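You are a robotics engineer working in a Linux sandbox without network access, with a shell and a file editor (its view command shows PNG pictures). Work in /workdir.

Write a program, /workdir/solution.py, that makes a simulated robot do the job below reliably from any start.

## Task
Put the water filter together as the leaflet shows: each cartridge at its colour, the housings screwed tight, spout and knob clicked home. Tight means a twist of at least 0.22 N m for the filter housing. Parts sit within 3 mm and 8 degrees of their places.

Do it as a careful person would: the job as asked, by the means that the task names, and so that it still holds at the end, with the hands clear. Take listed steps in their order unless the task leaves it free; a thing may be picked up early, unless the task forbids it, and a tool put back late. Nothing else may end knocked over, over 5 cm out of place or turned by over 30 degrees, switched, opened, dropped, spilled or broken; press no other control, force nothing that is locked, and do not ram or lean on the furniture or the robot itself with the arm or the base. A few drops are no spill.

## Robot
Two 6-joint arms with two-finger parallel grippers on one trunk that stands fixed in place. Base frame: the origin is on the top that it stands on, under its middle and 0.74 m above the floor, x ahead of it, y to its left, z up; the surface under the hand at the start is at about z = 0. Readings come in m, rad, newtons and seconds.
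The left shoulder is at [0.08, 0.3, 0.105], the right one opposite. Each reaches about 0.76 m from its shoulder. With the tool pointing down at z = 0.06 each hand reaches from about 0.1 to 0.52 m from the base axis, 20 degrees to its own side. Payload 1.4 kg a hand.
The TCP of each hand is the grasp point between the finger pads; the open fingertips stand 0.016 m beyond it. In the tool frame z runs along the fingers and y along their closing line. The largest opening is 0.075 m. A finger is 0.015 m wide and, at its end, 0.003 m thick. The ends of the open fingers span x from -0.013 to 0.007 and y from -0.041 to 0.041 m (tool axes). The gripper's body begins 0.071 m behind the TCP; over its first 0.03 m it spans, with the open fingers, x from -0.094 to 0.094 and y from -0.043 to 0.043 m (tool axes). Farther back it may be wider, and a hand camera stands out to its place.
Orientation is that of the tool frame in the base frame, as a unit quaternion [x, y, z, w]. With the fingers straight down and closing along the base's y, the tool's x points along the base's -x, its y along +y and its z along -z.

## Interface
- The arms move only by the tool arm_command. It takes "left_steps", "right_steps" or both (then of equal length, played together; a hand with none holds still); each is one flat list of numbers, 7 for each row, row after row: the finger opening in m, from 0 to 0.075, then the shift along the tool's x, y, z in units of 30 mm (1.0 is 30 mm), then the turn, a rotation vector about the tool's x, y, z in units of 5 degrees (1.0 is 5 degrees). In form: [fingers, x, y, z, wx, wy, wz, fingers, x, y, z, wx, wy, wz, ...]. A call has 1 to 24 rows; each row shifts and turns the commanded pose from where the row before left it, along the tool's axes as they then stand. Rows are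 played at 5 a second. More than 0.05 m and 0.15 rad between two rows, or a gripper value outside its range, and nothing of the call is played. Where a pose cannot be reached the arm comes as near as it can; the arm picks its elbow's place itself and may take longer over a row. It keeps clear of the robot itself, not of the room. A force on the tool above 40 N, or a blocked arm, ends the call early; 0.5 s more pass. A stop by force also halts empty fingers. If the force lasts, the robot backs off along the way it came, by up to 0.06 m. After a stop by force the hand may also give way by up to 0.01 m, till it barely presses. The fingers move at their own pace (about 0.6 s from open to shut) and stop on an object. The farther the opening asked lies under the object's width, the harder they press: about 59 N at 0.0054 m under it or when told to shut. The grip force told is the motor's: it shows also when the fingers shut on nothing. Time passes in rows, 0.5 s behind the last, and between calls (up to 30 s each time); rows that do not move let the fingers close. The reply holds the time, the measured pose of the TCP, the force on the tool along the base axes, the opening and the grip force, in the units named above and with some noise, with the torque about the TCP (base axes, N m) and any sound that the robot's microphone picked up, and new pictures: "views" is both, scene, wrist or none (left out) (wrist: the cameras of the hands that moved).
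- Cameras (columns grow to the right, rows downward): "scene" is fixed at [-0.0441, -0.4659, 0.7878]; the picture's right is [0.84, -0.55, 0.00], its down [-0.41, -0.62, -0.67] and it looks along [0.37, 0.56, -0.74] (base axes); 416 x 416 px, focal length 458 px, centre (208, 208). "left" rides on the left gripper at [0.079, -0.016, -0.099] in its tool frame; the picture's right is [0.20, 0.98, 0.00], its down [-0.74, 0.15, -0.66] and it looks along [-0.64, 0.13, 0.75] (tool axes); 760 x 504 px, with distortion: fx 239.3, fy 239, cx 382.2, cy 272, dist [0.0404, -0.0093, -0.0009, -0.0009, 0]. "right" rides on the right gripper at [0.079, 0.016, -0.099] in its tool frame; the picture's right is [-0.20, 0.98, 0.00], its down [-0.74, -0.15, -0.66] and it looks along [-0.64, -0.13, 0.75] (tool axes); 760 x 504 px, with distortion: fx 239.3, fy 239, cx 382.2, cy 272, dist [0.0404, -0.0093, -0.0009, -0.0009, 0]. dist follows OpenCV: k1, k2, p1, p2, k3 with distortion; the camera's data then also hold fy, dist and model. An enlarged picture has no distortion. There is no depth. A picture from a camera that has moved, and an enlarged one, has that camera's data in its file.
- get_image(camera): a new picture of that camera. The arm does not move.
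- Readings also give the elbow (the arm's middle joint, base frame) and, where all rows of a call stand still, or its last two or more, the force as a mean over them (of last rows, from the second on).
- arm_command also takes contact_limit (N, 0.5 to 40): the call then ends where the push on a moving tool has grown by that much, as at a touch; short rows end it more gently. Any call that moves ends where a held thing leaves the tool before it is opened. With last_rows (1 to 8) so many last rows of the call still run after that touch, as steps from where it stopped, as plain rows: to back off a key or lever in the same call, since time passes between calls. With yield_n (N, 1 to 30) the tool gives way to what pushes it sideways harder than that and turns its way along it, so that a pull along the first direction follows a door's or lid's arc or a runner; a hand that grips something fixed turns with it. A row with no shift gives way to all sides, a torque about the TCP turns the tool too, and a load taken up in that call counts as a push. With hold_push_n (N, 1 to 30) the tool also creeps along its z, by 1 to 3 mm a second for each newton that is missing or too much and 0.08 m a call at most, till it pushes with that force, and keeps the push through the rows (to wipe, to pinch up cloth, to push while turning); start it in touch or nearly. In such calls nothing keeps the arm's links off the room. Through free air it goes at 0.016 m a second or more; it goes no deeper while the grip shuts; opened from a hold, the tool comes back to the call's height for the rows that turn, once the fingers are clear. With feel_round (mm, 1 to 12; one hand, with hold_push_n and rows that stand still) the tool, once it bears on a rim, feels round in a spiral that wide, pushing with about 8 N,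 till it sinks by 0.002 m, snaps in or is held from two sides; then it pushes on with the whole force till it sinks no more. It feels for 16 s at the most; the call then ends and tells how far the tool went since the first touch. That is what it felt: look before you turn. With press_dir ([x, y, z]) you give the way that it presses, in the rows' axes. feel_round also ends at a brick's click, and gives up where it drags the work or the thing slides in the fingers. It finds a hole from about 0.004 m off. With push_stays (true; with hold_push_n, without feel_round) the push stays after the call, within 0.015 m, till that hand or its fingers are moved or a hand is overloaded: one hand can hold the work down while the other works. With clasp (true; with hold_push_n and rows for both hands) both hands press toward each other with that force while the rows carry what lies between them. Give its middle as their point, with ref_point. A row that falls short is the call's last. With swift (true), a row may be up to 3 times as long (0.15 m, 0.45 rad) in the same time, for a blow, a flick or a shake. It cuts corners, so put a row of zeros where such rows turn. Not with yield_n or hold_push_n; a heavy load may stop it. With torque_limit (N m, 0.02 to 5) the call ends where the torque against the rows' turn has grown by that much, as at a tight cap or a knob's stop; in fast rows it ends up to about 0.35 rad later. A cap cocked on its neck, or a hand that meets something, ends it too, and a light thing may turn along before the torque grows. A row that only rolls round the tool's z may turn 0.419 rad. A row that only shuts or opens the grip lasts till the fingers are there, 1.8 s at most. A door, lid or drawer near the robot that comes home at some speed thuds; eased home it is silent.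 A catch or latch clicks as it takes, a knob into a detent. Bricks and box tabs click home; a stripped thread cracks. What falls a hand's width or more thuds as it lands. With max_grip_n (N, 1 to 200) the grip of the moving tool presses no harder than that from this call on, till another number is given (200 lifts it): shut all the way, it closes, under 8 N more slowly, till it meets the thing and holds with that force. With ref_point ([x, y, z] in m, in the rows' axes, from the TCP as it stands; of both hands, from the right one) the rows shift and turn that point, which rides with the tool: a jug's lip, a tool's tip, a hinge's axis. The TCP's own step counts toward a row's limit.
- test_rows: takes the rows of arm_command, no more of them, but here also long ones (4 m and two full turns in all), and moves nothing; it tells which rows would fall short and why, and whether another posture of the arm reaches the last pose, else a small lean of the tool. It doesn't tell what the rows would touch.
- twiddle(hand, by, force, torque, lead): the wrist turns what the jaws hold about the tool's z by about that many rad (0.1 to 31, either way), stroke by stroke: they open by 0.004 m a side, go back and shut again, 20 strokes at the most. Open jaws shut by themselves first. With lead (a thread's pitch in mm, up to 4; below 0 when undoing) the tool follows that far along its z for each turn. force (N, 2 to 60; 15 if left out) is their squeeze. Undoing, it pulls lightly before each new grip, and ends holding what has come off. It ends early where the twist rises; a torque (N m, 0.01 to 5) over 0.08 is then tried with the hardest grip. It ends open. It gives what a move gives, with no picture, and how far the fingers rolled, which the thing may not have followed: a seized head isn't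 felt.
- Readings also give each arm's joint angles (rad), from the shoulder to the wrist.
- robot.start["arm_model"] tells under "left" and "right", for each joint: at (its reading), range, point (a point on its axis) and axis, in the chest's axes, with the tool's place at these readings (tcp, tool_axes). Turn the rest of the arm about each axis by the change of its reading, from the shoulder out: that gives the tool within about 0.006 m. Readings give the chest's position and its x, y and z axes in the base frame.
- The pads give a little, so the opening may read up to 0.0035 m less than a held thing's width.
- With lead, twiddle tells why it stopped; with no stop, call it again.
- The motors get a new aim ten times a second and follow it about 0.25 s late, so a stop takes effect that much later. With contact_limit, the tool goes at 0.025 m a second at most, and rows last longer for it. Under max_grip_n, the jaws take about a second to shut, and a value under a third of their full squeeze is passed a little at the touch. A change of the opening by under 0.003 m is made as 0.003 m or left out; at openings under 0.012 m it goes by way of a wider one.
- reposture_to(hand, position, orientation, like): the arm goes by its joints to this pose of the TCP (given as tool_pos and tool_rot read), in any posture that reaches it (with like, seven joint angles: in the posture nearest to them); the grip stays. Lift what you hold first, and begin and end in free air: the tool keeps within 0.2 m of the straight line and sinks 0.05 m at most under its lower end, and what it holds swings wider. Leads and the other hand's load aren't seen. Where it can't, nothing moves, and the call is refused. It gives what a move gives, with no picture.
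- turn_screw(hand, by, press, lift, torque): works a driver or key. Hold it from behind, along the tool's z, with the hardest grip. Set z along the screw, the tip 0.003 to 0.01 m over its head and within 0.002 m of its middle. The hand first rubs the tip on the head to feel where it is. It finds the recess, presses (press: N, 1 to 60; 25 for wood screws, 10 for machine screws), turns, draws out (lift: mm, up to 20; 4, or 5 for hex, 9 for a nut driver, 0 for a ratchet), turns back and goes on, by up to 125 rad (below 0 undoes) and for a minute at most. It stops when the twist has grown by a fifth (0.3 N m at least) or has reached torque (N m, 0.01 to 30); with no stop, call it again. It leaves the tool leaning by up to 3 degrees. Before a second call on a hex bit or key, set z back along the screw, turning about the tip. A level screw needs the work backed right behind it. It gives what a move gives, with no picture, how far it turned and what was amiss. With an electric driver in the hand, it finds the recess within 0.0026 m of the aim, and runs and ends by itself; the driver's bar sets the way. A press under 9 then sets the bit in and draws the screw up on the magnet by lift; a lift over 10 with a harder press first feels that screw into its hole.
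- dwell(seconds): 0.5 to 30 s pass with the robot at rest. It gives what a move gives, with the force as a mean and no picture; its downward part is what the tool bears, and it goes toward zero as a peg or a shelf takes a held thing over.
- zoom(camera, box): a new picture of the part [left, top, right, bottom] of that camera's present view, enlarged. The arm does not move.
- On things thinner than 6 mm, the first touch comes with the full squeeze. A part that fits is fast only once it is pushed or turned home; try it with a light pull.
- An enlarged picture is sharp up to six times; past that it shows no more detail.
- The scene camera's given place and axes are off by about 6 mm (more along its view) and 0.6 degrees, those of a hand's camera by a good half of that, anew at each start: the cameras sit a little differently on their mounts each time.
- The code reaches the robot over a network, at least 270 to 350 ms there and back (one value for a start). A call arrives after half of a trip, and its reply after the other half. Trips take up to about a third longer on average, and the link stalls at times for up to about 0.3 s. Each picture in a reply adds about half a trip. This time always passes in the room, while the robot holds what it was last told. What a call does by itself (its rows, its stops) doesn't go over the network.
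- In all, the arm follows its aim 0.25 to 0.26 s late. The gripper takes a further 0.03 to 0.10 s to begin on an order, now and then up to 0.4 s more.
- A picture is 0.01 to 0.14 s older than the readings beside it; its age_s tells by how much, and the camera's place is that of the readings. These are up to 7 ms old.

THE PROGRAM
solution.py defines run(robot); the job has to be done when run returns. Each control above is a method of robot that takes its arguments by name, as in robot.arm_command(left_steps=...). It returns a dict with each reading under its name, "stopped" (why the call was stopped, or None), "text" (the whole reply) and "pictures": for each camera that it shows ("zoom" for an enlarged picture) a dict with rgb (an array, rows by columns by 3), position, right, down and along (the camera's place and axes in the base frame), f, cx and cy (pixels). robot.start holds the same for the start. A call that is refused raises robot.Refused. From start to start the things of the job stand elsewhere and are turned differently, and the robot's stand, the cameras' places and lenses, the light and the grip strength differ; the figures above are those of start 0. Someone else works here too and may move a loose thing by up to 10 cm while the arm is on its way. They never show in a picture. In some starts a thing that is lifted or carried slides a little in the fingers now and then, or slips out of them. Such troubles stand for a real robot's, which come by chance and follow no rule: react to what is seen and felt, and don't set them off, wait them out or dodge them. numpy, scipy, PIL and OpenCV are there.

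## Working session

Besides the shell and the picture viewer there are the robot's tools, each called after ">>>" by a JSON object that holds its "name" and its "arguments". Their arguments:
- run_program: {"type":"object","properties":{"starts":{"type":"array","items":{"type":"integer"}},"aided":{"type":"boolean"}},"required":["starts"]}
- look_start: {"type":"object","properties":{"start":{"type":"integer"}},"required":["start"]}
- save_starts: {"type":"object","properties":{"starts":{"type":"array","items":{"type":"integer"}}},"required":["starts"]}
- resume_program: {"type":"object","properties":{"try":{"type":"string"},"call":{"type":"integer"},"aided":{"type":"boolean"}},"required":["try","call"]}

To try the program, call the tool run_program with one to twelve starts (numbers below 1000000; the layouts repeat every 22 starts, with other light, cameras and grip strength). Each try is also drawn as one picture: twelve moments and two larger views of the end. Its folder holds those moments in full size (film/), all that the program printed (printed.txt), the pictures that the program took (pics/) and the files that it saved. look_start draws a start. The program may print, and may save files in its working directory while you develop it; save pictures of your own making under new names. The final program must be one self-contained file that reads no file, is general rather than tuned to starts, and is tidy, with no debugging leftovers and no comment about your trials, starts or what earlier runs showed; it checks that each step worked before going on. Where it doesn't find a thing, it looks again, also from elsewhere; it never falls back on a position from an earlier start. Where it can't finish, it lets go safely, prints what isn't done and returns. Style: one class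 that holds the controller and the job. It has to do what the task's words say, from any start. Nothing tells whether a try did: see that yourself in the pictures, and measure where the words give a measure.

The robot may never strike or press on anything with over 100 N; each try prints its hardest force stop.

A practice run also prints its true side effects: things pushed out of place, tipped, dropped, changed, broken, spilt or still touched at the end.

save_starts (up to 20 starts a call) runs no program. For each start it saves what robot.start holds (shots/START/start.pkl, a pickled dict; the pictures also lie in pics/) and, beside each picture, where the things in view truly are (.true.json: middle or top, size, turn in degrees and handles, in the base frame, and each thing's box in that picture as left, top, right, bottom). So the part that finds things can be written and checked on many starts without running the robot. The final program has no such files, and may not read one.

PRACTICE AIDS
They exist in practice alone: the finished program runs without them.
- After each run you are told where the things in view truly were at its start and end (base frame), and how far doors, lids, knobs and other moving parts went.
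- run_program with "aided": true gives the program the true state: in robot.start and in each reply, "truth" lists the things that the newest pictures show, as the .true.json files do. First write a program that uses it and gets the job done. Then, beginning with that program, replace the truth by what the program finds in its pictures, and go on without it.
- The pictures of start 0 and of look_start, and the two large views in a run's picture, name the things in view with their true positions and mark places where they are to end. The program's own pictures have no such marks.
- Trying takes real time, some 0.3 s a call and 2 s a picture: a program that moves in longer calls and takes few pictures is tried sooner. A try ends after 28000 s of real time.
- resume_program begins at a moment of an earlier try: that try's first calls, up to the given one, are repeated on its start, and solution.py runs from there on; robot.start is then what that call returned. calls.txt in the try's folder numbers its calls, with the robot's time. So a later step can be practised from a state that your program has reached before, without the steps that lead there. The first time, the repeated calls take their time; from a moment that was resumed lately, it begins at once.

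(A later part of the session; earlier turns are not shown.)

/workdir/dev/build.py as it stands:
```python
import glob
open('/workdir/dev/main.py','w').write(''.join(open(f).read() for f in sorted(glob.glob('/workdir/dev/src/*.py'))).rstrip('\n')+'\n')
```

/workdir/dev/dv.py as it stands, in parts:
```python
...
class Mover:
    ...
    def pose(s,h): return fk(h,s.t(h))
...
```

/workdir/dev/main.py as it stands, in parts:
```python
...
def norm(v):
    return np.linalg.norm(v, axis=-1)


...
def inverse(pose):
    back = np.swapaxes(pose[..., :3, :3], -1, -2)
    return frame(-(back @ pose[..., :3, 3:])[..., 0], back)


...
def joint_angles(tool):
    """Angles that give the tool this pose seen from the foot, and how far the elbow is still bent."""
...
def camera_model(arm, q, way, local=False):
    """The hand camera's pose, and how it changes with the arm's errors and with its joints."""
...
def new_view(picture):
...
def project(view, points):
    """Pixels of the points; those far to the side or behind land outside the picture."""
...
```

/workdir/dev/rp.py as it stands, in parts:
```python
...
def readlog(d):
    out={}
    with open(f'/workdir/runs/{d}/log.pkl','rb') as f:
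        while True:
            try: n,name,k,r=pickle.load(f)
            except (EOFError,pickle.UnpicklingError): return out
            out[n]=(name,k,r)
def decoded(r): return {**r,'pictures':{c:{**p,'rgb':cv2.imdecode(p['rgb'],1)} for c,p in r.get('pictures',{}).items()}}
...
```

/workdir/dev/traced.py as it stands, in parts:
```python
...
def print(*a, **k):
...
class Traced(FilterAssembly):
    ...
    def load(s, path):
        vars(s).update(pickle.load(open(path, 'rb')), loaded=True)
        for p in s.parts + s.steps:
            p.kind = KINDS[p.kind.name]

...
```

```bash
cd /workdir/dev; cat dbg.txt; cat pl.sh sb.sh; cat rp.py; ls ../runs
```

```text
# ================================================================ development harness
import pickle, time, os, functools
RESUME = None
import builtins, sys


def print(*a, **k):
    if os.getcwd().endswith('/dev'):
        return builtins.print(*a, **k)
    with open('trace.txt', 'a') as h:
        builtins.print(*a, file=h)
    if str(a[0]).startswith(('Not fitted', 'The filter is')):
        builtins.print(*a)


np.set_printoptions(precision=3, suppress=True, linewidth=170)
KINDS = {k.name: k for k in (SEAL, CARTRIDGE, HOUSING, KNOB, SPOUT)}
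TRUE_NAMES = {'seal': 'seal', 'cartridge': 'cartridge', 'housing': 'filter housing', 'knob': 'knob', 'spout': 'filter spout'}


def mm(v):
    return (np.asarray(v) * 1000).round(1)


class Logged:
    def __init__(s, robot, n=0):
        s._r, s._f, s.start, s.Refused, s.n, s.last, s.truth = robot, open('log.pkl', 'wb'), robot.start, robot.Refused, n, robot.start, []
        s._put('start', {}, robot.start)

    def _put(s, name, k, r):
        r = dict(r)
        r['pictures'] = {c: {**p, 'rgb': cv2.imencode('.png', np.asarray(p['rgb']))[1]} for c, p in r.get('pictures', {}).items()}
        pickle.dump((s.n, name, k, r), s._f)
        s._f.flush()

    def __getattr__(s, name):
        f = getattr(s._r, name)

        def call(**k):
            s.n += 1
            try:
                r = f(**k)
            except s.Refused as e:
                s.n -= 1
                raise
            s._put(name, k, r)
            s.last = r if 'time' in r else s.last
            if r.get('pictures'):
                s.truth = r.get('truth', [])
            odd = [l for l in r['text'].split('\n') if not l.startswith(('left_', 'right_', 'chest', 'time', 'stopped', 'left joints allow', 'right joints allow')) and name != 'get_image']
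            if r.get('stopped') or odd:
                print(f'      #{s.n}', r.get('stopped') or '', *odd)
            return r
        return call


def pname(p):
    return f'{p.colour} {p.kind.name}'


def pstr(p):
    return 'lost' if p.pose is None else f'{mm(p.pose[:3, 3])} ax {mm(p.pose[:3, 2]).round()}'


class Traced(FilterAssembly):
    base_true = None
    keep_states = True

    def say(s, *a):
        print(f'#{s.robot.n} {s.robot.last.get("time", 0):.0f}s', *a, flush=True)

    def versus(s, p):
        for t in s.robot.truth:
            if t['name'] == 'water filter base':
                s.base_true = frame(np.array(t['centre']) * [1, 1, 0], turn(Z, math.radians(t['yaw'] + 90)))
        T = [t for t in s.robot.truth if TRUE_NAMES[p.kind.name] in t['name'] and (p.kind is not HOUSING or 'seal' not in t['name'])]
        s.true = None
        if s.base_true is None or not T or p.pose is None:
            return ''
        mid = middle_of(p.kind, p.pose) + (0.029 * p.pose[:3, 0] + 0.0025 * p.pose[:3, 2] if p.kind is SPOUT else 0)
        P = apply(inverse(s.base_true), np.array([t['centre'] for t in T]))
        i = np.argmin(norm(P - mid))
        s.true = P[i]
        return f'ERR {mm(mid - P[i])} tilt {math.degrees(math.acos(np.clip(p.pose[2, 2], -1, 1))):.1f}/{T[i].get("tilt", 0)}'

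    def save(s):
        if s.keep_states:
            pickle.dump({k: v for k, v in vars(s).items() if k not in ('robot', 'reply')}, open(f'state{s.robot.n}.pkl', 'wb'))

    def load(s, path):
        vars(s).update(pickle.load(open(path, 'rb')), loaded=True)
        for p in s.parts + s.steps:
            p.kind = KINDS[p.kind.name]

    loaded = False

    def open_up(s):
        if not s.loaded:
            super().open_up()

    def prepare(s):
        if s.loaded:
            return
        super().prepare()
        s.say('prepared; station', mm(s.station[:3, 3]), [st.colour for st in s.steps[3:6]])
        for p in s.parts:
            print('    ', pname(p), pstr(p), 'vote', round(p.vote, 2), s.versus(p))

    def advance(s, step):
        s.save()
        s.say('=== step', [st is step for st in s.steps].index(True), pname(step), 'try', step.tries)
        return super().advance(step)

    def recover(s, step):
        s.say('=== recover')
        return super().recover(step)

    def play(s, arm, path, touching=False):
        s.depth = getattr(s, 'depth', 0) + 1
        if s.depth > 1:
            s.say('  RESYNC', arm.name, mm(tool_steps(np.array([arm.q, path[-1]]))[0]), s.reply[arm.name + '_force'])
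        try:
            return super().play(arm, path, touching)
        finally:
            s.depth -= 1

    def route(s, arm, goal, *a):
        r = super().route(arm, goal, *a)
        if r is None:
            print('      no route', a)
        return r

    def watch(s):
        known = vars(s).setdefault('known', [])
        for t in s.robot.truth:
            c = np.array(t['centre'])
            near = min(norm(c - s.robot.last[a.name + '_tool_pos']) for a in s.arms)
            if not any(n == t['name'] and norm(c - k) < 0.005 for n, k in known):
                if s.robot.n > 3 and sum(n == t['name'] for n, k in known) >= (3 if 'housing' in t['name'] else 1) and near > 0.11:
                    s.say('  TRUTH', t['name'], mm(c if s.base_true is None else apply(inverse(s.base_true), c[None])[0]), t.get('tilt'), t['yaw'])
                if near > 0.11 or not any(a.held for a in s.arms):
                    known.append((t['name'], c))

    def look_scene(s):
        v = super().look_scene()
        v.n = s.robot.n
        s.watch()
        return v

    def inspect(s, arm):
        old, s.hush = arm.in_hand, []
        super().inspect(arm)
        F, s.hush = s.hush, None
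        k = int(np.argmax([f.support for f in F]))
        print(f'        inspect H{k}', [round(f.support) for f in F], f'share {F[k].share:.2f} of {F[k].good / max(F[k].share, .01):.0f}', pstr(arm.held),
              'moved', mm(middle_of(arm.held.kind, arm.held.pose) - middle_of(arm.held.kind, tool_pose(arm) @ old)), s.versus(arm.held))

    def look(s, arm):
        v = super().look(arm)
        v.n = s.robot.n
        s.watch()
        s.say('  look', arm.name[0], v.fit.good, round(v.fit.share, 2), '' if v.fit.sound else 'UNS')
        return v

    def measure(s, part, views, *a, **k):
        old = part.pose
        f = super().measure(part, views, *a, **k)
        p = Record(kind=part.kind, pose=f.pose)
        if s.keep_states and not getattr(s, 'hush', None):
            lean = [Record(**{k: x for k, x in vars(v).items() if k not in ('image', 'colours', 'free', 'fit')}, free=cv2.imencode('.png', v.free)[1]) for v in views]
            s.versus(p)
            with open('fits.meta', 'ab') as h:
                pickle.dump(Record(n=s.robot.n, kind=part.kind.name, colour=part.colour, views=lean, old=old, pose=f.pose, args=a, true=s.true,
                                   held=getattr(s, 'hush', None) is not None, hiding=s.hiding(part), sound=f.sound), h)
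        if getattr(s, 'hush', None) is not None:
            s.hush.append(f)
            return f
        print(f'        measure {pname(part)} n{len(views)} good {f.good} share {f.share:.2f} score {f.score:.2f}/{f.telling:.2f}', '' if f.sound else 'UNSOUND',
              pstr(p), 'moved', mm(middle_of(part.kind, f.pose) - middle_of(part.kind, old)), s.versus(p))
        return f

    def lose(s, part):
        s.say('  LOST', pname(part), pstr(part))
        return super().lose(part)

    def take(s, arm, part, grip):
        s.say('take', pname(part), pstr(part), arm.name, f'tilt {math.degrees(math.atan2(-(grip[2, 0]), -grip[2, 2])):.0f} at {mm(grip[:3, 3])}')
        return super().take(arm, part, grip)

    def grip(s, arm, opening, *a, **k):
        w = super().grip(arm, opening, *a, **k)
        if opening == 0 and not getattr(s, 'quiet', False):
            s.say('  shut', mm(w), s.reply[arm.name + '_finger_force'])
        return w

    def lower(s, arm, pose, height):
        try:
            return super().lower(arm, pose, height)
        finally:
            s.say('  lower', mm(height), pstr(arm.held) if arm.held else '')

    def press(s, arm, pose, force, *a, **k):
        r = super().press(arm, pose, force, *a, **k)
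        s.say('  press', force, pstr(arm.held), s.reply[arm.name + '_force'], 'CLICK' * s.clicked)
        return r

    def set_down(s, arm, pose):
        s.say('set down at', mm(pose[:3, 3]), pose[:3, 2])
        return super().set_down(arm, pose)

    def best_stroke(s, *a):
        b = super().best_stroke(*a)
        s.say(f'screw {b[0].name} tilt {math.degrees(math.acos(-b[1][0, 2, 2])):.0f} x {15 * len(b[1]) - 15}')
        return b

    def stroke(s, arm, tools, squeeze, *a, **k):
        s.quiet = True
        t = super().stroke(arm, tools, squeeze, *a, **k)
        s.quiet = False
        s.say('  stroke', squeeze, len(tools), 'twist', t)
        return t

    def sweep(s, arm, tools, touching):
        t = super().sweep(arm, tools, touching)
        if touching and len(tools) == 2:
            print('        twist', t)
        return t


def run(robot):
    job = Traced(Logged(robot, RESUME[1] if RESUME else 0))
    if RESUME:
        job.load(f'/workdir/runs/{RESUME[0]}/state{RESUME[1]}.pkl')
        job.note(robot.start)
    job.run()
    job.say('end; cpu', round(time.process_time()))
#!/bin/bash
# pl.sh dir from to : compact printed.txt between call numbers
awk -v a=${2:-0} -v b=${3:-99999} '{ if (match($0,/^#[0-9]+/)) n=substr($0,2,RLENGTH-1)+0; if (n>=a && n<=b) print }' $(ls /workdir/runs/$1/trace.txt /workdir/runs/$1/printed.txt 2>/dev/null | tail -1) | sed -E 's/ +/ /g; s/\[ /[/g; s/measure //; s/good //; s/share //; s/score //' | cut -c1-170
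#!/bin/bash
# summary of odd events in runs
for d in "$@"; do f=/workdir/runs/$d/trace.txt; [ -f $f ] || f=/workdir/runs/$d/printed.txt; echo "== $d"; grep -E "Setback|RESYNC|TRUTH|LOST|no route|leant|thud|crack|left the tool|force on|inspect H[123]|Not fitted|put together|Error|out of reach|stopped in" $f | sed -E 's/ +/ /g; s/\[ /[/g' | cut -c1-170 | uniq -c | head -${N:-30}; done
"""replay of a logged try"""
import sys,glob,re
sys.path.insert(0,'/workdir/dev')
exec(open('/workdir/dev/build.py').read())
open('/workdir/dev/traced.py','w').write(open('/workdir/dev/main.py').read()+open('/workdir/dev/dbg.txt').read())
from traced import *
import traced,tool
from tool import show,plate,side,mont
class Stop(Exception): pass
def readlog(d):
    out={}
    with open(f'/workdir/runs/{d}/log.pkl','rb') as f:
        while True:
            try: n,name,k,r=pickle.load(f)
            except (EOFError,pickle.UnpicklingError): return out
            out[n]=(name,k,r)
def decoded(r): return {**r,'pictures':{c:{**p,'rgb':cv2.imdecode(p['rgb'],1)} for c,p in r.get('pictures',{}).items()}}
class Again:
    class Refused(Exception): pass
    def __init__(s,log,n,until): s.log,s.n,s.until,s.truth=log,n,until,[];s.start=s.last=decoded(log[min(log)][2])
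    def __getattr__(s,name):
        def call(**k):
            if s.n>=s.until or s.n+1 not in s.log: raise Stop
            s.n+=1;nm,k0,r=s.log[s.n]
            if nm!=name: print('DIVERGED at',s.n,nm,name);raise Stop
            if 'refused' in r: raise s.Refused(r['refused'])
            r=decoded(r);s.last=r if 'time' in r else s.last
            if r['pictures']: s.truth=r.get('truth',[])
            return r
        return call
class Keep(Traced):
    keep_states=False
    def look(s,arm):
        v=super().look(arm);v.n=s.robot.n;v.arm=arm;s.views[s.robot.n]=v;return v
    def look_scene(s):
        v=super().look_scene();v.n=s.robot.n;s.views[s.robot.n]=v;return v
    def measure(s,part,views,*a,**k):
        old=part.pose;f=super().measure(part,views,*a,**k);s.fits.append(Record(n=s.robot.n,part=part,old=old,views=views,args=a,fit=f,hiding=s.hiding(part)));return f
def job_at(d,until,since=None):
    """replays from the last saved state before `since` up to call `until`"""
    log=readlog(d);ns=sorted(int(re.findall(r'state(\d+)',f)[0]) for f in glob.glob(f'/workdir/runs/{d}/state*.pkl'))
    ns=[n for n in ns if n<=(until-1 if since is None else since)];n=ns[-1] if ns else 0
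    j=Keep(Again(log,n,until));j.views={};j.fits=[]
    if ns:
        j.load(f'/workdir/runs/{d}/state{n}.pkl');j.reply=[decoded(log[k][2]) for k in range(n,min(log)-1,-1) if log[k][0]!='get_image' and 'refused' not in log[k][2]][0]
        next(st for st in j.steps if st.part is None).tries-=1
    try: j.run()
    except Stop: pass
    return j
def pe(part,v,pose=None):
    pose=part.pose if pose is None else pose
    return moved(pose,part_edges(part,apply(inverse(pose),v.pose[None,:3,3])[0]))
def crop(im,v,pts,k,pad=40):
    p=(project(v,pts)+.5)*k;lo=np.maximum(p.min(0)-pad*k,0).astype(int);hi=(p.max(0)+pad*k).astype(int);return im[lo[1]:hi[1],lo[0]:hi[0]]
def fitpic(j,f,k=3,vi=0,whole=False):
    v=f.views[vi];e=j.edges_seen(f.part,f.fit.pose,[v])[0][1];im=show(v,e,k,reach=2,rad=10)
    if not whole: im=crop(im,v,apply(f.fit.pose,f.part.kind.skin[:,:3]),k,25).copy()
    cv2.putText(im,f'#{f.n}',(5,20),0,.7,(255,0,0),2);return im

def loadfits(kind=None,pat='*'):
    out=[x for f in sorted(glob.glob(f'/workdir/dev/fits/{pat}.pkl')) for x in pickle.load(open(f,'rb')) if kind in(None,x.kind)]
    for x in out: x.view.image=x.view.image.astype(np.float32);x.kind=KINDS[x.kind]
    return out
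def xpic(x,pose=None,k=3,edges=True):
    pose=x.pose if pose is None else pose;v=x.view;e=pe(x,v,pose);e=e[in_sight(v,e[:,:3],x.hiding)]
    im=crop(show(v,e if edges else None,k,reach=2,rad=12),v,apply(pose,x.kind.skin[:,:3]),k,15).copy();cv2.putText(im,f'{x.d[4:]} {x.n}',(5,20),0,.7,(255,0,0),2);return im
def fitto(im,w,h):
    s=min(w/im.shape[1],h/im.shape[0]);return cv2.resize(im,None,fx=s,fy=s,interpolation=cv2.INTER_AREA if s<1 else cv2.INTER_CUBIC)

def loadmeta(kind=None,pat='*',held=None,where='/workdir/dev/fits/{}.meta'):
    for f in sorted(glob.glob(where.format(pat))):
        with open(f,'rb') as h:
            while True:
                try: x=pickle.load(h)
                except (EOFError,pickle.UnpicklingError): break
                if kind in(None,x.kind) and held in(None,x.held):
                    x.kind=KINDS[x.kind];v=x.view;v.image=cv2.GaussianBlur(cv2.imdecode(v.png,1).astype(np.float32),(0,0),.6);v.free=cv2.imdecode(v.free,0)
                    if not hasattr(x,'d'): x.d=f.split('/')[-2]
                    yield x

def metas(d,kind=None,held=None):
    """fits of a run, with their pictures"""
    log=None
    with open(f'/workdir/runs/{d}/fits.meta','rb') as h:
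        while True:
            try: x=pickle.load(h)
            except (EOFError,pickle.UnpicklingError): return
            if kind in(None,x.kind) and held in(None,x.held):
                log=log or readlog(d)
                x.kind=KINDS[x.kind];x.d=d
                for v in x.views:
                    pic=list(decoded(log[v.n][2])['pictures'].values())[0]
                    v.image=new_view(pic).image;v.free=cv2.imdecode(v.free,0);v.colours=colour_map(v)
                x.view=x.views[-1]
                yield x
002_start1
003_start0
004_start8
005_start1
005_start7
005_start8
006_start8
007_start8
008_start8
009_start8
009_start9
010_start8
011_start8
012_start8
013_start8
014_start8
015_start8
016_start8
017_start8
018_start8
019_start8
020_start8
021_start8
022_start8
023_start8
024_start8
025_start8
026_start8
027_start23
027_start25
027_start27
027_start31
027_start33
027_start34
027_start35
027_start37
027_start40
027_start41
028_start0
028_start5
029_start0
030_start0
030_start5
031_start0
031_start2
031_start5
031_start9
032_start1
033_start1
033_start3
033_start4
033_start6
034_start1
035_start0
035_start1
035_start5
035_start7
035_start8
035_start9
036_start11
036_start12
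036_start13
036_start14
036_start2
036_start9
```

```bash
cd /workdir/dev; for d in 033_start1 033_start3 033_start4 033_start6 035_start0 035_start1 035_start5 035_start7 035_start8 035_start9 036_start11 036_start12 036_start13 036_start14 036_start2 036_start9; do f=../runs/$d/trace.txt; [ -f $f ] || f=../runs/$d/printed.txt; echo "== $d takes: seal $(grep -c 'take black seal' $f) cart $(grep -c 'take .* cartridge' $f) hous $(grep -c 'take .* housing' $f) knob $(grep -c 'take .* knob' $f) spout $(grep -c 'take .* spout' $f)  $(tail -1 $f)"; awk '/ take /{t=$0} /inspect H[123]|slipped out/{print "   " substr(t,1,30) " | " $0}' $f | sed -E 's/ +/ /g; s/\[ /[/g; s/share.*moved/moved/' | cut -c1-150; done
```

```text
== 033_start1 takes: seal 3 cart 3 hous 12 knob 0 spout 0  #533 1327s end; cpu 184
 #180 410s take black cartridge | inspect H1 [1, 63, 56] moved [0.1 0.4 -14.3] ERR [0.7 -0.1 -1.1] tilt 0.1/0
== 033_start3 takes: seal 3 cart 3 hous 6 knob 1 spout 1  #754 1696s end; cpu 202
== 033_start4 takes: seal 3 cart 7 hous 4 knob 1 spout 1  #732 1744s end; cpu 224
== 033_start6 takes: seal 3 cart 3 hous 4 knob 2 spout 1  #739 1580s end; cpu 175
== 035_start0 takes: seal 3 cart 3 hous 3 knob 1 spout 1  #682 1531s end; cpu 181
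 #356 815s take blue housing [| inspect H1 [-14, 51, 45] moved [0. -0.2 -5.4] ERR [2. 1.1 -2.1] tilt 1.3/2
 #477 1078s take blue housing [| inspect H1 [39, 41, 35] moved [-0.2 -0.1 3.2] ERR [-2. 2.5 -1. ] tilt 88.2/90
== 035_start1 takes: seal 3 cart 3 hous 6 knob 1 spout 13  #1017 2383s end; cpu 241
 #244 544s take blue housing [| Setback: the housing slipped out of the fingers.
 #817 1880s take blue housing [| inspect H1 [0, 50, 6] moved [-0.3 -0. -22.1] ERR [0.4 0.3 -2.2] tilt 0.2/0
== 035_start5 takes: seal 3 cart 3 hous 3 knob 2 spout 1  #841 1834s end; cpu 213
 #263 623s take blue housing [| inspect H1 [-15, 56, 53] moved [-1.3 -0.3 -3.5] ERR [1. 1.9 -2. ] tilt 0.3/1
 #520 1191s take blue housing [| inspect H1 [-37, 38, 27] moved [0.1 0.8 -10.2] ERR [-0.1 0.6 -1.1] tilt 1.1/1
== 035_start7 takes: seal 3 cart 4 hous 4 knob 1 spout 1  #714 1618s end; cpu 202
 #212 481s take red cartridge [| Setback: the cartridge slipped out of the fingers.
 #518 1177s take blue housing [| inspect H2 [-22, 45, 49] moved [0. -0.2 -10.2] ERR [1.9 -0. -0.7] tilt 2.2/2
 #518 1177s take blue housing [| inspect H2 [37, 30, 43] moved [0.2 0.1 -0. ] ERR [2.4 1.9 -1.6] tilt 0.9/1
== 035_start8 takes: seal 3 cart 3 hous 3 knob 1 spout 1  #645 1447s end; cpu 184
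== 035_start9 takes: seal 3 cart 0 hous 0 knob 0 spout 0  #122 324s end; cpu 99
 #42 115s take black seal [134. | inspect H2 [1, 10, 30] moved [-3. 1. 0.5] ERR [-0.3 0.7 -0.6] tilt 11.4/12
== 036_start11 takes: seal 3 cart 3 hous 3 knob 0 spout 0  #634 1533s end; cpu 249
 #215 482s take red cartridge [| inspect H1 [-7, 72, 64] moved [-0.6 -0.3 -13.9] ERR [-0.2 0.2 -0.7] tilt 1.0/1
== 036_start12 takes: seal 3 cart 6 hous 12 knob 1 spout 1  #998 2344s end; cpu 360
 #207 491s take black cartridge | Setback: the cartridge slipped out of the fingers.
 #339 771s take blue housing [| inspect H1 [34, 36, 32] moved [-0.8 -1.1 2.6] ERR [-0.8 -0.7 1.1] tilt 89.4/91
 #359 820s take blue housing [- | inspect H1 [-16, 13, -14] moved [0.2 2. -13.2] ERR [-0.2 -2.1 -0.4] tilt 89.2/89
 #359 820s take blue housing [- | Setback: the housing slipped out of the fingers.
 #399 928s take blue housing [| Setback: the housing slipped out of the fingers.
 #457 1081s take blue housing [| Setback: the housing slipped out of the fingers.
 #625 1486s take blue housing [| Setback: the housing slipped out of the fingers.
 #802 1919s take blue housing [| inspect H2 [-19, 45, 51] moved [-0. 0.2 -7.7] ERR [0.3 -0.2 -0.6] tilt 0.4/0
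== 036_start13 takes: seal 3 cart 3 hous 4 knob 1 spout 1  #702 1581s end; cpu 213
 #228 506s take blue housing [| inspect H1 [33, 40, 33] moved [-0.1 0.2 0.2] ERR [0.4 2.2 -2. ] tilt 89.9/90
 #228 506s take blue housing [| inspect H2 [4, 40, 44] moved [-0.1 0.1 -0. ] ERR [0.8 1.5 1.4] tilt 1.0/1
== 036_start14 takes: seal 3 cart 3 hous 6 knob 1 spout 7  #905 2008s end; cpu 289
 #847 1897s take chrome spout [| inspect H2 [19, 8, 19] moved [1.3 -0.1 -0.2] ERR [-2.1 2.4 1.3] tilt 1.9/3
== 036_start2 takes: seal 3 cart 4 hous 5 knob 0 spout 0  #967 2768s end; cpu 611
 #143 341s take yellow cartridg | inspect H1 [39, 42, 39] moved [0.7 0.7 -2.4] ERR [0.4 -1.2 -0.5] tilt 0.2/0
 #165 395s take yellow cartridg | inspect H1 [53, 53, 48] moved [-0.6 0. -2.9] ERR [0.7 0.1 -1.5] tilt 1.0/1
 #397 895s take blue housing [| inspect H1 [23, 41, 37] moved [-0.2 -0.2 0.1] ERR [-1. -1.7 0.1] tilt 0.7/1
 #553 1253s take blue housing [| Setback: the housing slipped out of the fingers.
 #579 1353s take blue housing [| Setback: the housing slipped out of the fingers.
== 036_start9 takes: seal 3 cart 4 hous 6 knob 1 spout 8  #783 1790s end; cpu 271
 #254 556s take blue housing [| inspect H1 [-16, 63, 61] moved [-0.8 2.1 -15.8] ERR [0.8 -0.6 -0.1] tilt 1.1/1
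 #544 1207s take blue housing [| inspect H1 [-12, 64, 59] moved [-0.5 1.6 -11.4] ERR [0.7 -0.6 -1.2] tilt 0.6/0
 #544 1207s take blue housing [| Setback: the housing slipped out of the fingers.
 #748 1714s take chrome spout [| inspect H1 [26, 74, 63] moved [0.2 -0.6 -9.8] ERR [3. 1.9 -1.4] tilt 3.5/4
```

```bash
cd /workdir/dev; ./pl.sh 036_start11 380 540 | grep -v "look\|stroke\|twist" | head -120
```

```text
#384 868s lower 99.0 [1.3 37.8 152.6] ax [3. 9. 1000.]
 inspect H0 [66, 58, 39] 0.92 of 62 [0. 37.8 152.1] ax [5. 13. 1000.] moved [-0. 0. 0.] ERR [0.3 -0.5 0.1] tilt 0.8/1
#391 878s lower 80.0 [-1.8 38.9 136.2] ax [2. 6. 1000.]
 inspect H0 [68, 54, 57] 0.95 of 62 [-0.1 38.1 136. ] ax [2. 5. 1000.] moved [-0. -0.1 -0. ] ERR [0.1 -0.6 -0. ] tilt 0.3/0
#397 889s lower 8.0 [-0.4 37.5 66.6] ax [-1. 2. 1000.]
 inspect H0 [45, 17, 31] 0.92 of 50 [0.1 38.4 67.4] ax [-10. 2. 1000.] moved [-0.1 0.1 -0. ] ERR [-0.5 0.5 -0.6] tilt 0.6/1
#404 900s lower 5.0 [-1.7 37.4 62.9] ax [0. 3. 1000.]
#406 902s press 2.5 [-2. 37.4 57.6] ax [5. 7. 1000.] [1.1, 2.0, 3.4] 
 blue housing n1 59 0.97 0.16/0.48 [-0.1 37.9 58.5] ax [1. 8. 1000.] moved [-0.1 0.3 -0.5] ERR [-0.1 0.3 -0.5] tilt 0.5/0
#410 908s === step 7 blue housing try 2
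#411 908s screw left tilt 12 x 120
#466 1071s shut 53.2 33.1
 blue housing n1 70 0.86 0.62/0.97 [0.1 38.2 48.2] ax [1. -1. 1000.] moved [0.1 0.2 -1.3] ERR [0.1 0.2 -1.8] tilt 0.1/0
#475 1083s === step 7 blue housing try 3
#476 1083s === step 8 blue housing try 1
 blue housing n1 63 0.94 1.00/1.00 [-148.1 -394.3 25. ] ax [-17. 1000. 1.] moved [2.2 -1.8 -1.7] ERR [1. 2.7 -1.9] tilt 89.9/90
 blue housing n1 76 0.87 1.00/1.00 [-147.1 -392.2 25.1] ax [-25. 1000. 3.] moved [0.5 2.1 0.2] ERR [1.5 4.8 -1.7] tilt 89.8/90
 blue housing n1 71 0.83 0.97/0.97 [-149.1 -395.4 23.9] ax [-33. 999. -6.] moved [-2.5 -3.3 -1.7] ERR [-1. 1.5 -3.4] tilt 90.3/90
#486 1113s take blue housing [-149.1 -395.4 26.8] ax [-33. 1000. -0.] left tilt -45 at [-2.1 0. 100.7]
 blue housing n1 59 0.97 0.67/0.93 [-147. -393.6 26.1] ax [-26. 1000. 3.] moved [2.5 1.8 -0.5] ERR [1.6 3.4 -0.7] tilt 89.8/90
#498 1148s shut 52.8 33.3
#499 1150s RESYNC left [-10.4 0.1 -4.1 -1.6 -28.9 2.7] [0.4, -0.1, -2.3]
 inspect H0 [23, 18, 16] 1.00 of 16 [-146.2 -395.6 60.8] ax [-24. 1000. -0.] moved [-0.2 -0.7 -0.3] ERR [1.4 2.4 -0.3] tilt 90.0/90
#504 1173s RESYNC left [9.8 2.1 -8.1 -11.3 42.3 -9.5] [-2.1, -1.1, -0.7]
 inspect H0 [22, 16, 15] 1.00 of 18 [-48.9 401.6 30.5] ax [6. -11. 1000.] moved [-0. -0. 0.5] ERR [1.4 -4. 2.5] tilt 0.7/176
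#506 1175s set down at [-48. 402. 0.] [0. 0. 1.]
#510 1182s lower 8.0 [-47.9 401.4 7.2] ax [4. -2. 1000.]
#512 1185s press 2.5 [-48.6 400.5 3.6] ax [5. -1. 1000.] [-1.4, 0.2, 2.3] 
#515 1191s === step 8 blue housing try 2
 blue housing n1 84 0.99 0.73/1.00 [-53. 408.2 0.4] ax [0. -6. 1000.] moved [-5. 5.9 0.4] ERR [-1. 0.9 0.4] tilt 0.3/180
Setback: no housing can be taken.
#518 1196s === recover
 red cartridge n1 68 0.91 0.00/0.00 [-0.8 -43.3 63.1] ax [-7. 5. 1000.] moved [-1.2 0.9 1.6] ERR [-1.2 -0.1 1.1] tilt 0.5/0
#521 1208s === step 5 red cartridge try 3
#522 1208s === step 8 blue housing try 4
#523 1208s LOST blue housing [-53. 407.9 112. ] ax [-0. -0. -1000.]
Setback: no housing can be taken.
#523 1208s === recover
 red cartridge n1 74 0.93 0.88/1.00 [-0.5 -43.4 61.9] ax [-9. 3. 1000.] moved [-1. 0.8 0.4] ERR [-1. -0.2 -0.1] tilt 0.6/0
#525 1214s === step 5 red cartridge try 4
 blue housing n2 87 0.92 1.02/1.82 [-51.6 408. 0.7] ax [-3. -7. 1000.] moved [0.1 -4.2 0.7] ERR [0.2 0.6 0.7] tilt 0.4/180
 blue housing n2 35 0.30 0.05/1.40 UNSOUND [-60.3 342.5 27. ] ax [184. 983. 10.] moved [1.9 -0.9 0.8] ERR [2. -9.5 -28.4] tilt 89.4/180
 blue housing n2 37 0.59 -0.04/0.04 UNSOUND [1.6 114.4 53.6] ax [-35. 32. 999.] moved [-0.4 -3.9 -5.5] ERR [-0.4 -3.9 3.5] tilt 2.7/0
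 blue housing n3 155 0.90 1.58/2.77 [-52.6 407.5 1.9] ax [-0. -11. 1000.] moved [-0.7 -4.9 1.9] ERR [-0.6 -0.1 1.9] tilt 0.6/180
 blue housing n3 0 0.00 0.00/0.00 UNSOUND [-54.3 -499.4 26.8] ax [1000. 0. 0.] moved [0. 0. 0.] ERR [1.7 -537.4 -79.2] tilt 90.0/0
 blue housing n3 37 0.59 -0.04/0.04 UNSOUND [1.6 114.4 53.6] ax [-35. 32. 999.] moved [-0.4 -3.9 -5.5] ERR [-0.4 -3.9 3.5] tilt 2.7/0
#530 1229s === step 8 blue housing try 6
#531 1229s LOST blue housing [-52.6 406.9 112. ] ax [-0. -0. -1000.]
Setback: no housing can be taken.
#531 1229s === recover
 red cartridge n1 66 0.87 0.00/0.00 [-0.2 -43.2 62.5] ax [2. 9. 1000.] moved [-0.1 1.3 1. ] ERR [-0.1 0.3 0.5] tilt 0.5/0
#533 1237s === step 5 red cartridge try 5
 blue housing n2 112 0.93 0.73/1.93 [-52.5 408.5 1.9] ax [0. -20. 1000.] moved [-0.5 -4.4 1.9] ERR [-0.4 0.4 1.9] tilt 1.1/180
 blue housing n2 81 0.46 0.26/1.99 UNSOUND [-54.9 390.5 13.4] ax [163. 968. 192.] moved [-0.5 -0.6 -2.6] ERR [6.3 37.7 -31.8] tilt 78.9/180
 blue housing n2 40 0.59 -0.06/0.06 UNSOUND [-0.8 113.7 56.9] ax [34. 141. 989.] moved [1.1 1.6 -2.7] ERR [1.1 1.6 6.3] tilt 8.3/0
 blue housing n3 187 0.93 1.70/2.96 [-51.4 408. 1.6] ax [-11. -12. 1000.] moved [-0.2 -4.5 1.6] ERR [-0.1 0.3 1.6] tilt 0.9/180
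 blue housing n3 0 0.00 0.00/0.00 UNSOUND [-40.9 -553. 26.8] ax [1000. 0. 0.] moved [0. 0. 0.] ERR [15.1 -591. -79.2] tilt 90.0/0
 blue housing n3 46 0.58 -0.08/0.08 UNSOUND [-0.9 121. 59.9] ax [31. 45. 998.] moved [0.8 3.5 0.8] ERR [0.8 3.5 9.8] tilt 3.1/0
#539 1257s === step 8 blue housing try 8
#540 1257s LOST blue housing [-52.1 407.3 112. ] ax [0. -0. -1000.]
Setback: no housing can be taken.
#540 1257s === recover
```

```bash
cd /workdir/dev; ./pl.sh 036_start2 535 640 | grep -v "look\|stroke\|twist\|UNSOUND" | head -80; N=60 ./sb.sh 036_start12
```

```text
 blue housing n1 71 0.82 1.00/1.00 [6.9 -306.5 38.9] ax [-796. -605. -26.] moved [0.6 4. 1.4] ERR [-1.6 4.6 0.5] tilt 91.5/90
 blue housing n1 43 0.93 0.96/0.96 [6.3 -309.3 35.7] ax [-792. -610. -18.] moved [-0.4 -3.1 -2.8] ERR [-2. 1.5 -2.3] tilt 91.0/90
Setback: no housing can be taken.
#538 1209s === recover
 red cartridge n1 63 0.86 1.00/1.00 [-0.4 -43.7 61.8] ax [-4. 8. 1000.] moved [-0.6 0.7 0.3] ERR [-0.6 0.7 -0.2] tilt 0.5/0
#542 1222s === step 5 red cartridge try 3
#543 1222s === step 8 blue housing try 3
 blue housing n1 56 0.89 0.73/0.73 [6.5 -308. 36.2] ax [-794. -608. -3.] moved [0. 1.4 -0.7] ERR [-2. 2.9 -0.9] tilt 90.2/90
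 blue housing n1 38 0.93 0.72/0.74 [5.2 -310.8 36.8] ax [-793. -610. 1.] moved [-1.2 -2.8 0.8] ERR [-3.2 0.1 -0.1] tilt 89.9/90
 blue housing n1 48 0.98 1.00/1.00 [6.9 -311.5 35.5] ax [-798. -602. 7.] moved [1.3 -0.3 -1. ] ERR [-1.8 -0.2 -1.1] tilt 89.6/90
#553 1253s take blue housing [6.9 -311.5 36.8] ax [-798. -602. 0.] right tilt -90 at [-9.5 5.5 6. ]
 blue housing n1 59 0.86 0.83/0.93 [5.5 -310.5 34.7] ax [-792. -611. 3.] moved [-1. 0.6 -2. ] ERR [-2.8 0.3 -2.2] tilt 89.8/90
#558 1296s shut 52.9 36.0
 inspect H0 [48, 42, 35] 0.88 of 48 [6.2 -310.6 62.2] ax [-794. -608. 2.] moved [-1.3 -0.4 0. ] ERR [-3.3 -0.6 -1.7] tilt 89.9/90
 #561 stopped in row 6 (right hand): the held thing left the tool; the commanded pose is now the measured one
#562 1307s LOST blue housing [32. -311.5 112.3] ax [-785. -579. -220.]
Setback: the housing slipped out of the fingers.
#562 1307s === recover
#567 1321s TRUTH filter housing [-18. -312. 37.] 90 117.0
 red cartridge n1 65 0.83 0.00/0.00 [-0.4 -43.6 62.5] ax [-8. 11. 1000.] moved [-0.7 0.9 1. ] ERR [-0.7 0.9 0.5] tilt 0.7/0
#567 1321s === step 5 red cartridge try 4
 blue housing n2 89 0.86 1.13/1.67 [-69.7 -332.3 35.3] ax [891. 453. 16.] moved [-1.4 4.9 -0.6] ERR [-1.8 5.1 -0.8] tilt 89.1/90
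#571 1333s === step 8 blue housing try 5
 blue housing n1 82 0.94 1.00/1.00 [-68.2 -337.1 34.6] ax [891. 455. 9.] moved [1.5 -4.7 -1.7] ERR [-0.3 0.3 -1.9] tilt 89.5/90
 blue housing n1 63 0.93 0.93/0.93 [-68.9 -335.5 34.8] ax [895. 446. 15.] moved [-0.5 1.2 0.5] ERR [-0.8 1.5 -1.4] tilt 89.1/90
 blue housing n1 38 0.84 0.84/0.97 [-69. -335.4 34.5] ax [895. 446. 15.] moved [-0.1 0.1 -0.3] ERR [-0.9 1.6 -1.7] tilt 89.1/90
#579 1353s take blue housing [-69. -335.4 36.8] ax [895. 446. 0.] left tilt 60 at [-8.7 2.3 62.4]
 blue housing n1 71 0.83 0.68/1.00 [-70. -337.3 36.3] ax [893. 450. 5.] moved [-1.1 -1.6 -0.3] ERR [-2. -0.1 -0.5] tilt 89.7/90
#590 1393s shut 52.5 36.3
 inspect H0 [39, 30, 26] 0.72 of 58 [-70.2 -338.5 62. ] ax [892. 452. 3.] moved [-0.6 -0.6 -0.3] ERR [-1.3 -1.2 2.1] tilt 89.8/90
 #593 stopped in row 6 (left hand): the held thing left the tool; the commanded pose is now the measured one
#594 1404s LOST blue housing [-59.6 -341.1 89.2] ax [896. 428. 115.]
Setback: the housing slipped out of the fingers.
#594 1404s === recover
#597 1411s TRUTH filter housing [193. -755. 27.] 90 106.0
 red cartridge n1 62 0.83 0.00/0.00 [-0.4 -43.2 63.1] ax [-4. 16. 1000.] moved [-0.6 1.5 1.6] ERR [-0.6 1.5 1.1] tilt 1.0/0
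#597 1411s === step 5 red cartridge try 5
#606 1438s === step 8 blue housing try 7
== 036_start12
      1 #53 180s TRUTH filter housing [-101. -308. 35.] 100 -131.0
      1 Setback: no cartridge can be taken.
      1  #215 stopped in row 13 (left hand): the held thing left the tool; the commanded pose is now the measured one
      1 #216 516s LOST black cartridge [96.4 137.2 146.9] ax [-239. 87. 967.]
      1 Setback: the cartridge slipped out of the fingers.
      1 #219 521s TRUTH carbon cartridge [72. 188. 28.] 90 45.0
      1  inspect H1 [34, 36, 32] share 0.93 of 43 [-156.4 -231.7 57.6] ax [-6. 1000. 10.] moved [-0.8 -1.1 2.6] ERR [-0.8 -0.7 1.1] tilt 89.4/91
      1  inspect H1 [-16, 13, -14] share 0.80 of 50 [-162.7 -225.1 38.8] ax [9. 1000. 14.] moved [0.2 2. -13.2] ERR [-0.2 -2.1 -0.4] tilt 89.2/89
      1  #377 stopped in row 17 (left hand): the held thing left the tool; the commanded pose is now the measured one heard: thud
      1 #378 880s LOST blue housing [-69. 417. 35.] ax [-16. -13. 1000.]
      1 Setback: the housing slipped out of the fingers.
      1 #382 890s TRUTH filter housing [41. 468. 27.] 90 -66.0
      1  #411 stopped in row 17 (left hand): the held thing left the tool; the commanded pose is now the measured one
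      1 #412 978s LOST blue housing [-157.7 1.4 65.7] ax [0. -1000. 10.]
      1 Setback: the housing slipped out of the fingers.
      1 #415 986s TRUTH filter housing [-156. -47. 27.] 90 179.0
      1  #474 stopped in row 9 (left hand): the held thing left the tool; the commanded pose is now the measured one
      1 #475 1126s LOST blue housing [-108.3 -183.5 142. ] ax [-87. 280. 956.]
      1 Setback: the housing slipped out of the fingers.
      1 #478 1132s TRUTH filter housing [-175. -289. 27.] 90 89.0
      1  #636 stopped in row 8 (right hand): the held thing left the tool; the commanded pose is now the measured one
      1 #637 1525s LOST blue housing [-61.1 -15.1 211.9] ax [-276. -925. -262.]
      1 Setback: the housing slipped out of the fingers.
      1 #642 1538s TRUTH filter housing [-165. -139. 27.] 90 138.0
      1  inspect H2 [-19, 45, 51] share 0.98 of 52 [-0.9 -45.9 154.4] ax [4. -5. 1000.] moved [-0. 0.2 -7.7] ERR [0.3 -0.2 -0.6] tilt 0.4/0
      1 The filter is put together.
```

```bash
cd /workdir/dev; for d in 033_start1 033_start3 033_start4 033_start6 035_start0 035_start1 035_start5 035_start7 035_start8 036_start11 036_start12 036_start13 036_start14 036_start2 036_start9; do f=../runs/$d/trace.txt; [ -f $f ] || f=../runs/$d/printed.txt; echo "== $d"; awk '/ take /{t=$0} / shut /{s=$2} /inspect H[123]|LOST/{if (t!="") print "   " t " | shut " s " | " $0}' $f | sed -E 's/ +/ /g; s/\[ /[/g; s/inspect (H.).*of [0-9]+/\1/; s/ERR.*//; s/take (blue|black|red|yellow|chrome) //' | grep -E "LOST|moved \[[^ ]+ [^ ]+ -([4-9]|[0-9][0-9])" | cut -c1-230; done
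```

```text
== 033_start1
 #180 410s cartridge [20.8 281.6 10. ] ax [0. -0. 1000.] left tilt 15 at [0.2 0. 48.2] | shut 425s | H1 [19.6 281.9 24.9] ax [2. 0. 1000.] moved [0.1 0.4 -14.3] 
== 033_start3
== 033_start4
 #139 345s cartridge [-104.4 292.7 17.2] ax [-1000. -7. 0.] left tilt 90 at [-3. 0. 46.] | shut 292s | #142 367s LOST red cartridge [-63.9 314.4 10. ] ax [-0. -0. 1000.]
 #148 383s cartridge [-104.4 292.7 17.2] ax [-1000. -7. 0.] left tilt -75 at [-3.2 0. 59.8] | shut 292s | #150 395s LOST yellow cartridge [-104.4 292.7 17.2] ax [-1000. -7. 0.]
== 033_start6
== 035_start0
 #356 815s housing [60.6 -269.1 7.9] ax [-5. -12. 1000.] right tilt 45 at [-0.7 -0.2 77.1] | shut 832s | H1 [1.5 36.2 162.9] ax [-10. -20. 1000.] moved [0. -0.2 -5.4] 
== 035_start1
 #244 544s housing [-1.6 -218.9 36.8] ax [-996. 85. -0.] right tilt -60 at [-2.2 0. 75.1] | shut 568s | #257 590s LOST blue housing [131.8 -423.2 53.5] ax [-100. -41. 994.]
 #817 1880s housing [-0. -44.3 48.6] ax [1. -2. 1000.] right tilt 30 at [-0.1 -0.1 77.2] | shut 1896s | H1 [-0.5 -45.8 132.8] ax [-3. 1. 1000.] moved [-0.3 -0. -22.1] 
== 035_start5
 #520 1191s housing [-26. -334.1 36.4] ax [-865. 501. 14.] right tilt 75 at [-1.7 0. 57.5] | shut 1221s | H1 [-0.8 -46.3 150.9] ax [12. 16. 1000.] moved [0.1 0.8 -10.2] 
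== 035_start7
 #212 481s cartridge [-50.5 334.5 10. ] ax [0. 0. 1000.] left tilt 15 at [0.1 0.1 48.2] | shut 500s | #223 509s LOST red cartridge [15.6 337.8 149. ] ax [-219. -197. 956.]
 #271 603s housing [29.2 -197.6 36.8] ax [282. -959. -0.] right tilt -60 at [-2.2 0. 75.1] | shut 559s | #275 622s LOST blue housing [33.5 -416.9 26.2] ax [-426. 890. 164.]
 #518 1177s housing [35.7 -501.9 23.6] ax [-430. 903. 11.] right tilt 60 at [-1.2 0. 57.9] | shut 1199s | H2 [-0.2 -48.9 152.3] ax [20. 33. 999.] moved [0. -0.2 -10.2] 
== 035_start8
== 036_start11
 #215 482s cartridge [-46.4 311.8 10. ] ax [-0. 0. 1000.] left tilt 15 at [0.1 0.1 48.2] | shut 503s | H1 [-48.9 312.6 24.3] ax [16. -9. 1000.] moved [-0.6 -0.3 -13.9] 
 #486 1113s housing [-149.1 -395.4 26.8] ax [-33. 1000. -0.] left tilt -45 at [-2.1 0. 100.7] | shut 1148s | #523 1208s LOST blue housing [-53. 407.9 112. ] ax [-0. -0. -1000.]
 #486 1113s housing [-149.1 -395.4 26.8] ax [-33. 1000. -0.] left tilt -45 at [-2.1 0. 100.7] | shut 1148s | #531 1229s LOST blue housing [-52.6 406.9 112. ] ax [-0. -0. -1000.]
 #486 1113s housing [-149.1 -395.4 26.8] ax [-33. 1000. -0.] left tilt -45 at [-2.1 0. 100.7] | shut 1148s | #540 1257s LOST blue housing [-52.1 407.3 112. ] ax [0. -0. -1000.]
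 #486 1113s housing [-149.1 -395.4 26.8] ax [-33. 1000. -0.] left tilt -45 at [-2.1 0. 100.7] | shut 1148s | #551 1292s LOST blue housing [-51.9 407.5 112. ] ax [0. -0. -1000.]
 #486 1113s housing [-149.1 -395.4 26.8] ax [-33. 1000. -0.] left tilt -45 at [-2.1 0. 100.7] | shut 1148s | #559 1313s LOST blue housing [-52.3 407.7 112. ] ax [0. -0. -1000.]
 #486 1113s housing [-149.1 -395.4 26.8] ax [-33. 1000. -0.] left tilt -45 at [-2.1 0. 100.7] | shut 1148s | #570 1346s LOST blue housing [-52.5 407.6 112. ] ax [0. 0. -1000.]
 #486 1113s housing [-149.1 -395.4 26.8] ax [-33. 1000. -0.] left tilt -45 at [-2.1 0. 100.7] | shut 1148s | #584 1384s LOST blue housing [-51.8 406.9 112. ] ax [0. -0. -1000.]
 #486 1113s housing [-149.1 -395.4 26.8] ax [-33. 1000. -0.] left tilt -45 at [-2.1 0. 100.7] | shut 1148s | #595 1416s LOST blue housing [-51.3 406.8 112. ] ax [-0. -0. -1000.]
 #486 1113s housing [-149.1 -395.4 26.8] ax [-33. 1000. -0.] left tilt -45 at [-2.1 0. 100.7] | shut 1148s | #604 1441s LOST blue housing [-51.9 406.5 112. ] ax [0. -0. -1000.]
 #486 1113s housing [-149.1 -395.4 26.8] ax [-33. 1000. -0.] left tilt -45 at [-2.1 0. 100.7] | shut 1148s | #618 1482s LOST blue housing [-51.5 408.4 112. ] ax [0. -0. -1000.]
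 #486 1113s housing [-149.1 -395.4 26.8] ax [-33. 1000. -0.] left tilt -45 at [-2.1 0. 100.7] | shut 1148s | #628 1511s LOST blue housing [-51.9 406.9 112. ] ax [-0. -0. -1000.]
== 036_start12
 #207 491s cartridge [86.8 276.7 10. ] ax [-0. 0. 1000.] left tilt 15 at [0.2 0. 48.2] | shut 507s | #216 516s LOST black cartridge [96.4 137.2 146.9] ax [-239. 87. 967.]
 #359 820s housing [-156. -230. 26.8] ax [0. 1000. 0.] left tilt -45 at [-2.1 0. 56.7] | shut 854s | H1 [-162.7 -225.1 38.8] ax [9. 1000. 14.] moved [0.2 2. -13.2] 
 #359 820s housing [-156. -230. 26.8] ax [0. 1000. 0.] left tilt -45 at [-2.1 0. 56.7] | shut 854s | #378 880s LOST blue housing [-69. 417. 35.] ax [-16. -13. 1000.]
 #399 928s housing [-9.1 444.3 26.8] ax [912. 411. -0.] left tilt 90 at [-2. 0. 26.] | shut 955s | #412 978s LOST blue housing [-157.7 1.4 65.7] ax [0. -1000. 10.]
 #457 1081s housing [-180. -150. 0.] ax [0. 0. 1000.] left tilt 30 at [-0. -0.1 77.2] | shut 1117s | #475 1126s LOST blue housing [-108.3 -183.5 142. ] ax [-87. 280. 956.]
 #625 1486s housing [-156.9 9.8 26.8] ax [-8. -1000. -0.] right tilt -45 at [-2.1 0. 100.7] | shut 1515s | #637 1525s LOST blue housing [-61.1 -15.1 211.9] ax [-276. -925. -262.]
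 #802 1919s housing [84. -370. 26.8] ax [-0. -1000. 0.] right tilt 60 at [-1.2 0. 57.9] | shut 1943s | H2 [-0.9 -45.9 154.4] ax [4. -5. 1000.] moved [-0. 0.2 -7.7] 
== 036_start13
== 036_start14
== 036_start2
 #553 1253s housing [6.9 -311.5 36.8] ax [-798. -602. 0.] right tilt -90 at [-9.5 5.5 6. ] | shut 1296s | #562 1307s LOST blue housing [32. -311.5 112.3] ax [-785. -579. -220.]
 #579 1353s housing [-69. -335.4 36.8] ax [895. 446. 0.] left tilt 60 at [-8.7 2.3 62.4] | shut 1393s | #594 1404s LOST blue housing [-59.6 -341.1 89.2] ax [896. 428. 115.]
== 036_start9
 #254 556s housing [-35.2 -224.9 10. ] ax [-0. -0. 1000.] left tilt 45 at [-0.4 0.6 102.1] | shut 574s | H1 [-36.8 -219.8 18.9] ax [11. -16. 1000.] moved [-0.8 2.1 -15.8] 
 #544 1207s housing [0. -246. 10.] ax [0. 0. 1000.] left tilt 30 at [-0. 0.1 77.2] | shut 1228s | H1 [-2.9 -242.2 24.8] ax [9. -6. 1000.] moved [-0.5 1.6 -11.4] 
 #544 1207s housing [0. -246. 10.] ax [0. 0. 1000.] left tilt 30 at [-0. 0.1 77.2] | shut 1228s | #554 1238s LOST blue housing [40.4 -203.1 105. ] ax [-77. 71. 994.]
 #748 1714s spout [150.5 -156.8 9.5] ax [15. -75. 997.] right tilt 40 at [0.5 -0. 112.2] | shut 1734s | H1 [149.7 -158.5 27.5] ax [14. -60. 998.] moved [0.2 -0.6 -9.8] 
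```

```bash
cd /workdir/dev; ls ../runs/036_start2 | head -30; ls ../runs/036_start2/film; ls ../runs/036_start2/pics | wc -l; cat raw.py; cat > y4.py <<'E'
from rp import *
d='036_start2';log=readlog(d)
S=pickle.load(open(f'/workdir/runs/{d}/state606.pkl','rb'));A={a.name:a for a in S['arms']}
out=[]
for n,(name,k,r) in log.items():
    if n>597 and name=='get_image' and k['camera']=='right':
        a=A['right'];v=new_view(decoded(r)['pictures'][a.name]);q=joint_angles(inverse(a.told_foot)@v.pose@inverse(a.told_mount))[0]
        v.pose=camera_model(a,q,0*q)[0];p=project(v,np.array([.193,-.755,.027]))
        if 0<p[0]<760 and 0<p[1]<400: out.append((norm(v.pose[:3,3]-[.193,-.755,.027]),n,p))
for o in sorted(out)[:12]: print(o)
E
python y4.py
```

```text
calls.txt
film
film.png
fits.meta
log.pkl
pics
printed.txt
solution.py
state108.pkl
state109.pkl
state132.pkl
state141.pkl
state142.pkl
state164.pkl
state187.pkl
state188.pkl
state213.pkl
state214.pkl
state237.pkl
state238.pkl
state269.pkl
state313.pkl
state387.pkl
state388.pkl
state43.pkl
state444.pkl
state527.pkl
state528.pkl
state542.pkl
state543.pkl
00_0s.png
01_206s.png
02_486s.png
03_816s.png
04_1224s.png
05_1413s.png
06_1835s.png
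07_2177s.png
08_2371s.png
09_2511s.png
10_2644s.png
11_2768s.png
548
"""raw.py dir:n ... : raw pictures"""
from rp import *
ims=[];logs={}
for x in sys.argv[1:]:
    d,n=x.split(':');logs.setdefault(d,None);logs[d]=logs[d] or readlog(d);n=int(n)
    while not logs[d][n][2]['pictures']: n-=1
    r=decoded(logs[d][n][2]);im=list(r['pictures'].values())[0]['rgb'].copy();cv2.putText(im,f'{d}:{n}',(5,20),0,.7,(255,0,0),2);ims.append(im)
mont(ims,2)
(np.float64(0.34692951456584525), 678, array([57.5055, 79.5728]))
(np.float64(0.4325607032684235), 843, array([438.7232, 362.0153]))
(np.float64(0.44291886486884435), 638, array([381.0899, 395.8466]))
(np.float64(0.4464920486682817), 881, array([450.7589, 369.8191]))
(np.float64(0.4542408792243831), 802, array([423.5317, 288.8194]))
(np.float64(0.48476198917527136), 761, array([260.2587, 372.1846]))
(np.float64(0.4884868897953982), 841, array([700.4526, 100.8956]))
(np.float64(0.5101811694928308), 720, array([461.5026, 212.4398]))
(np.float64(0.5510292957300366), 676, array([352.6535, 312.6505]))
(np.float64(0.5696083752356118), 800, array([437.7499, 339.9414]))
(np.float64(0.6163023160650857), 640, array([300.5082, 350.6465]))
```

```bash
cd /workdir/dev; python raw.py 036_start2:678 036_start2:802 036_start2:720 036_start2:761
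```

```text
(no output)
```

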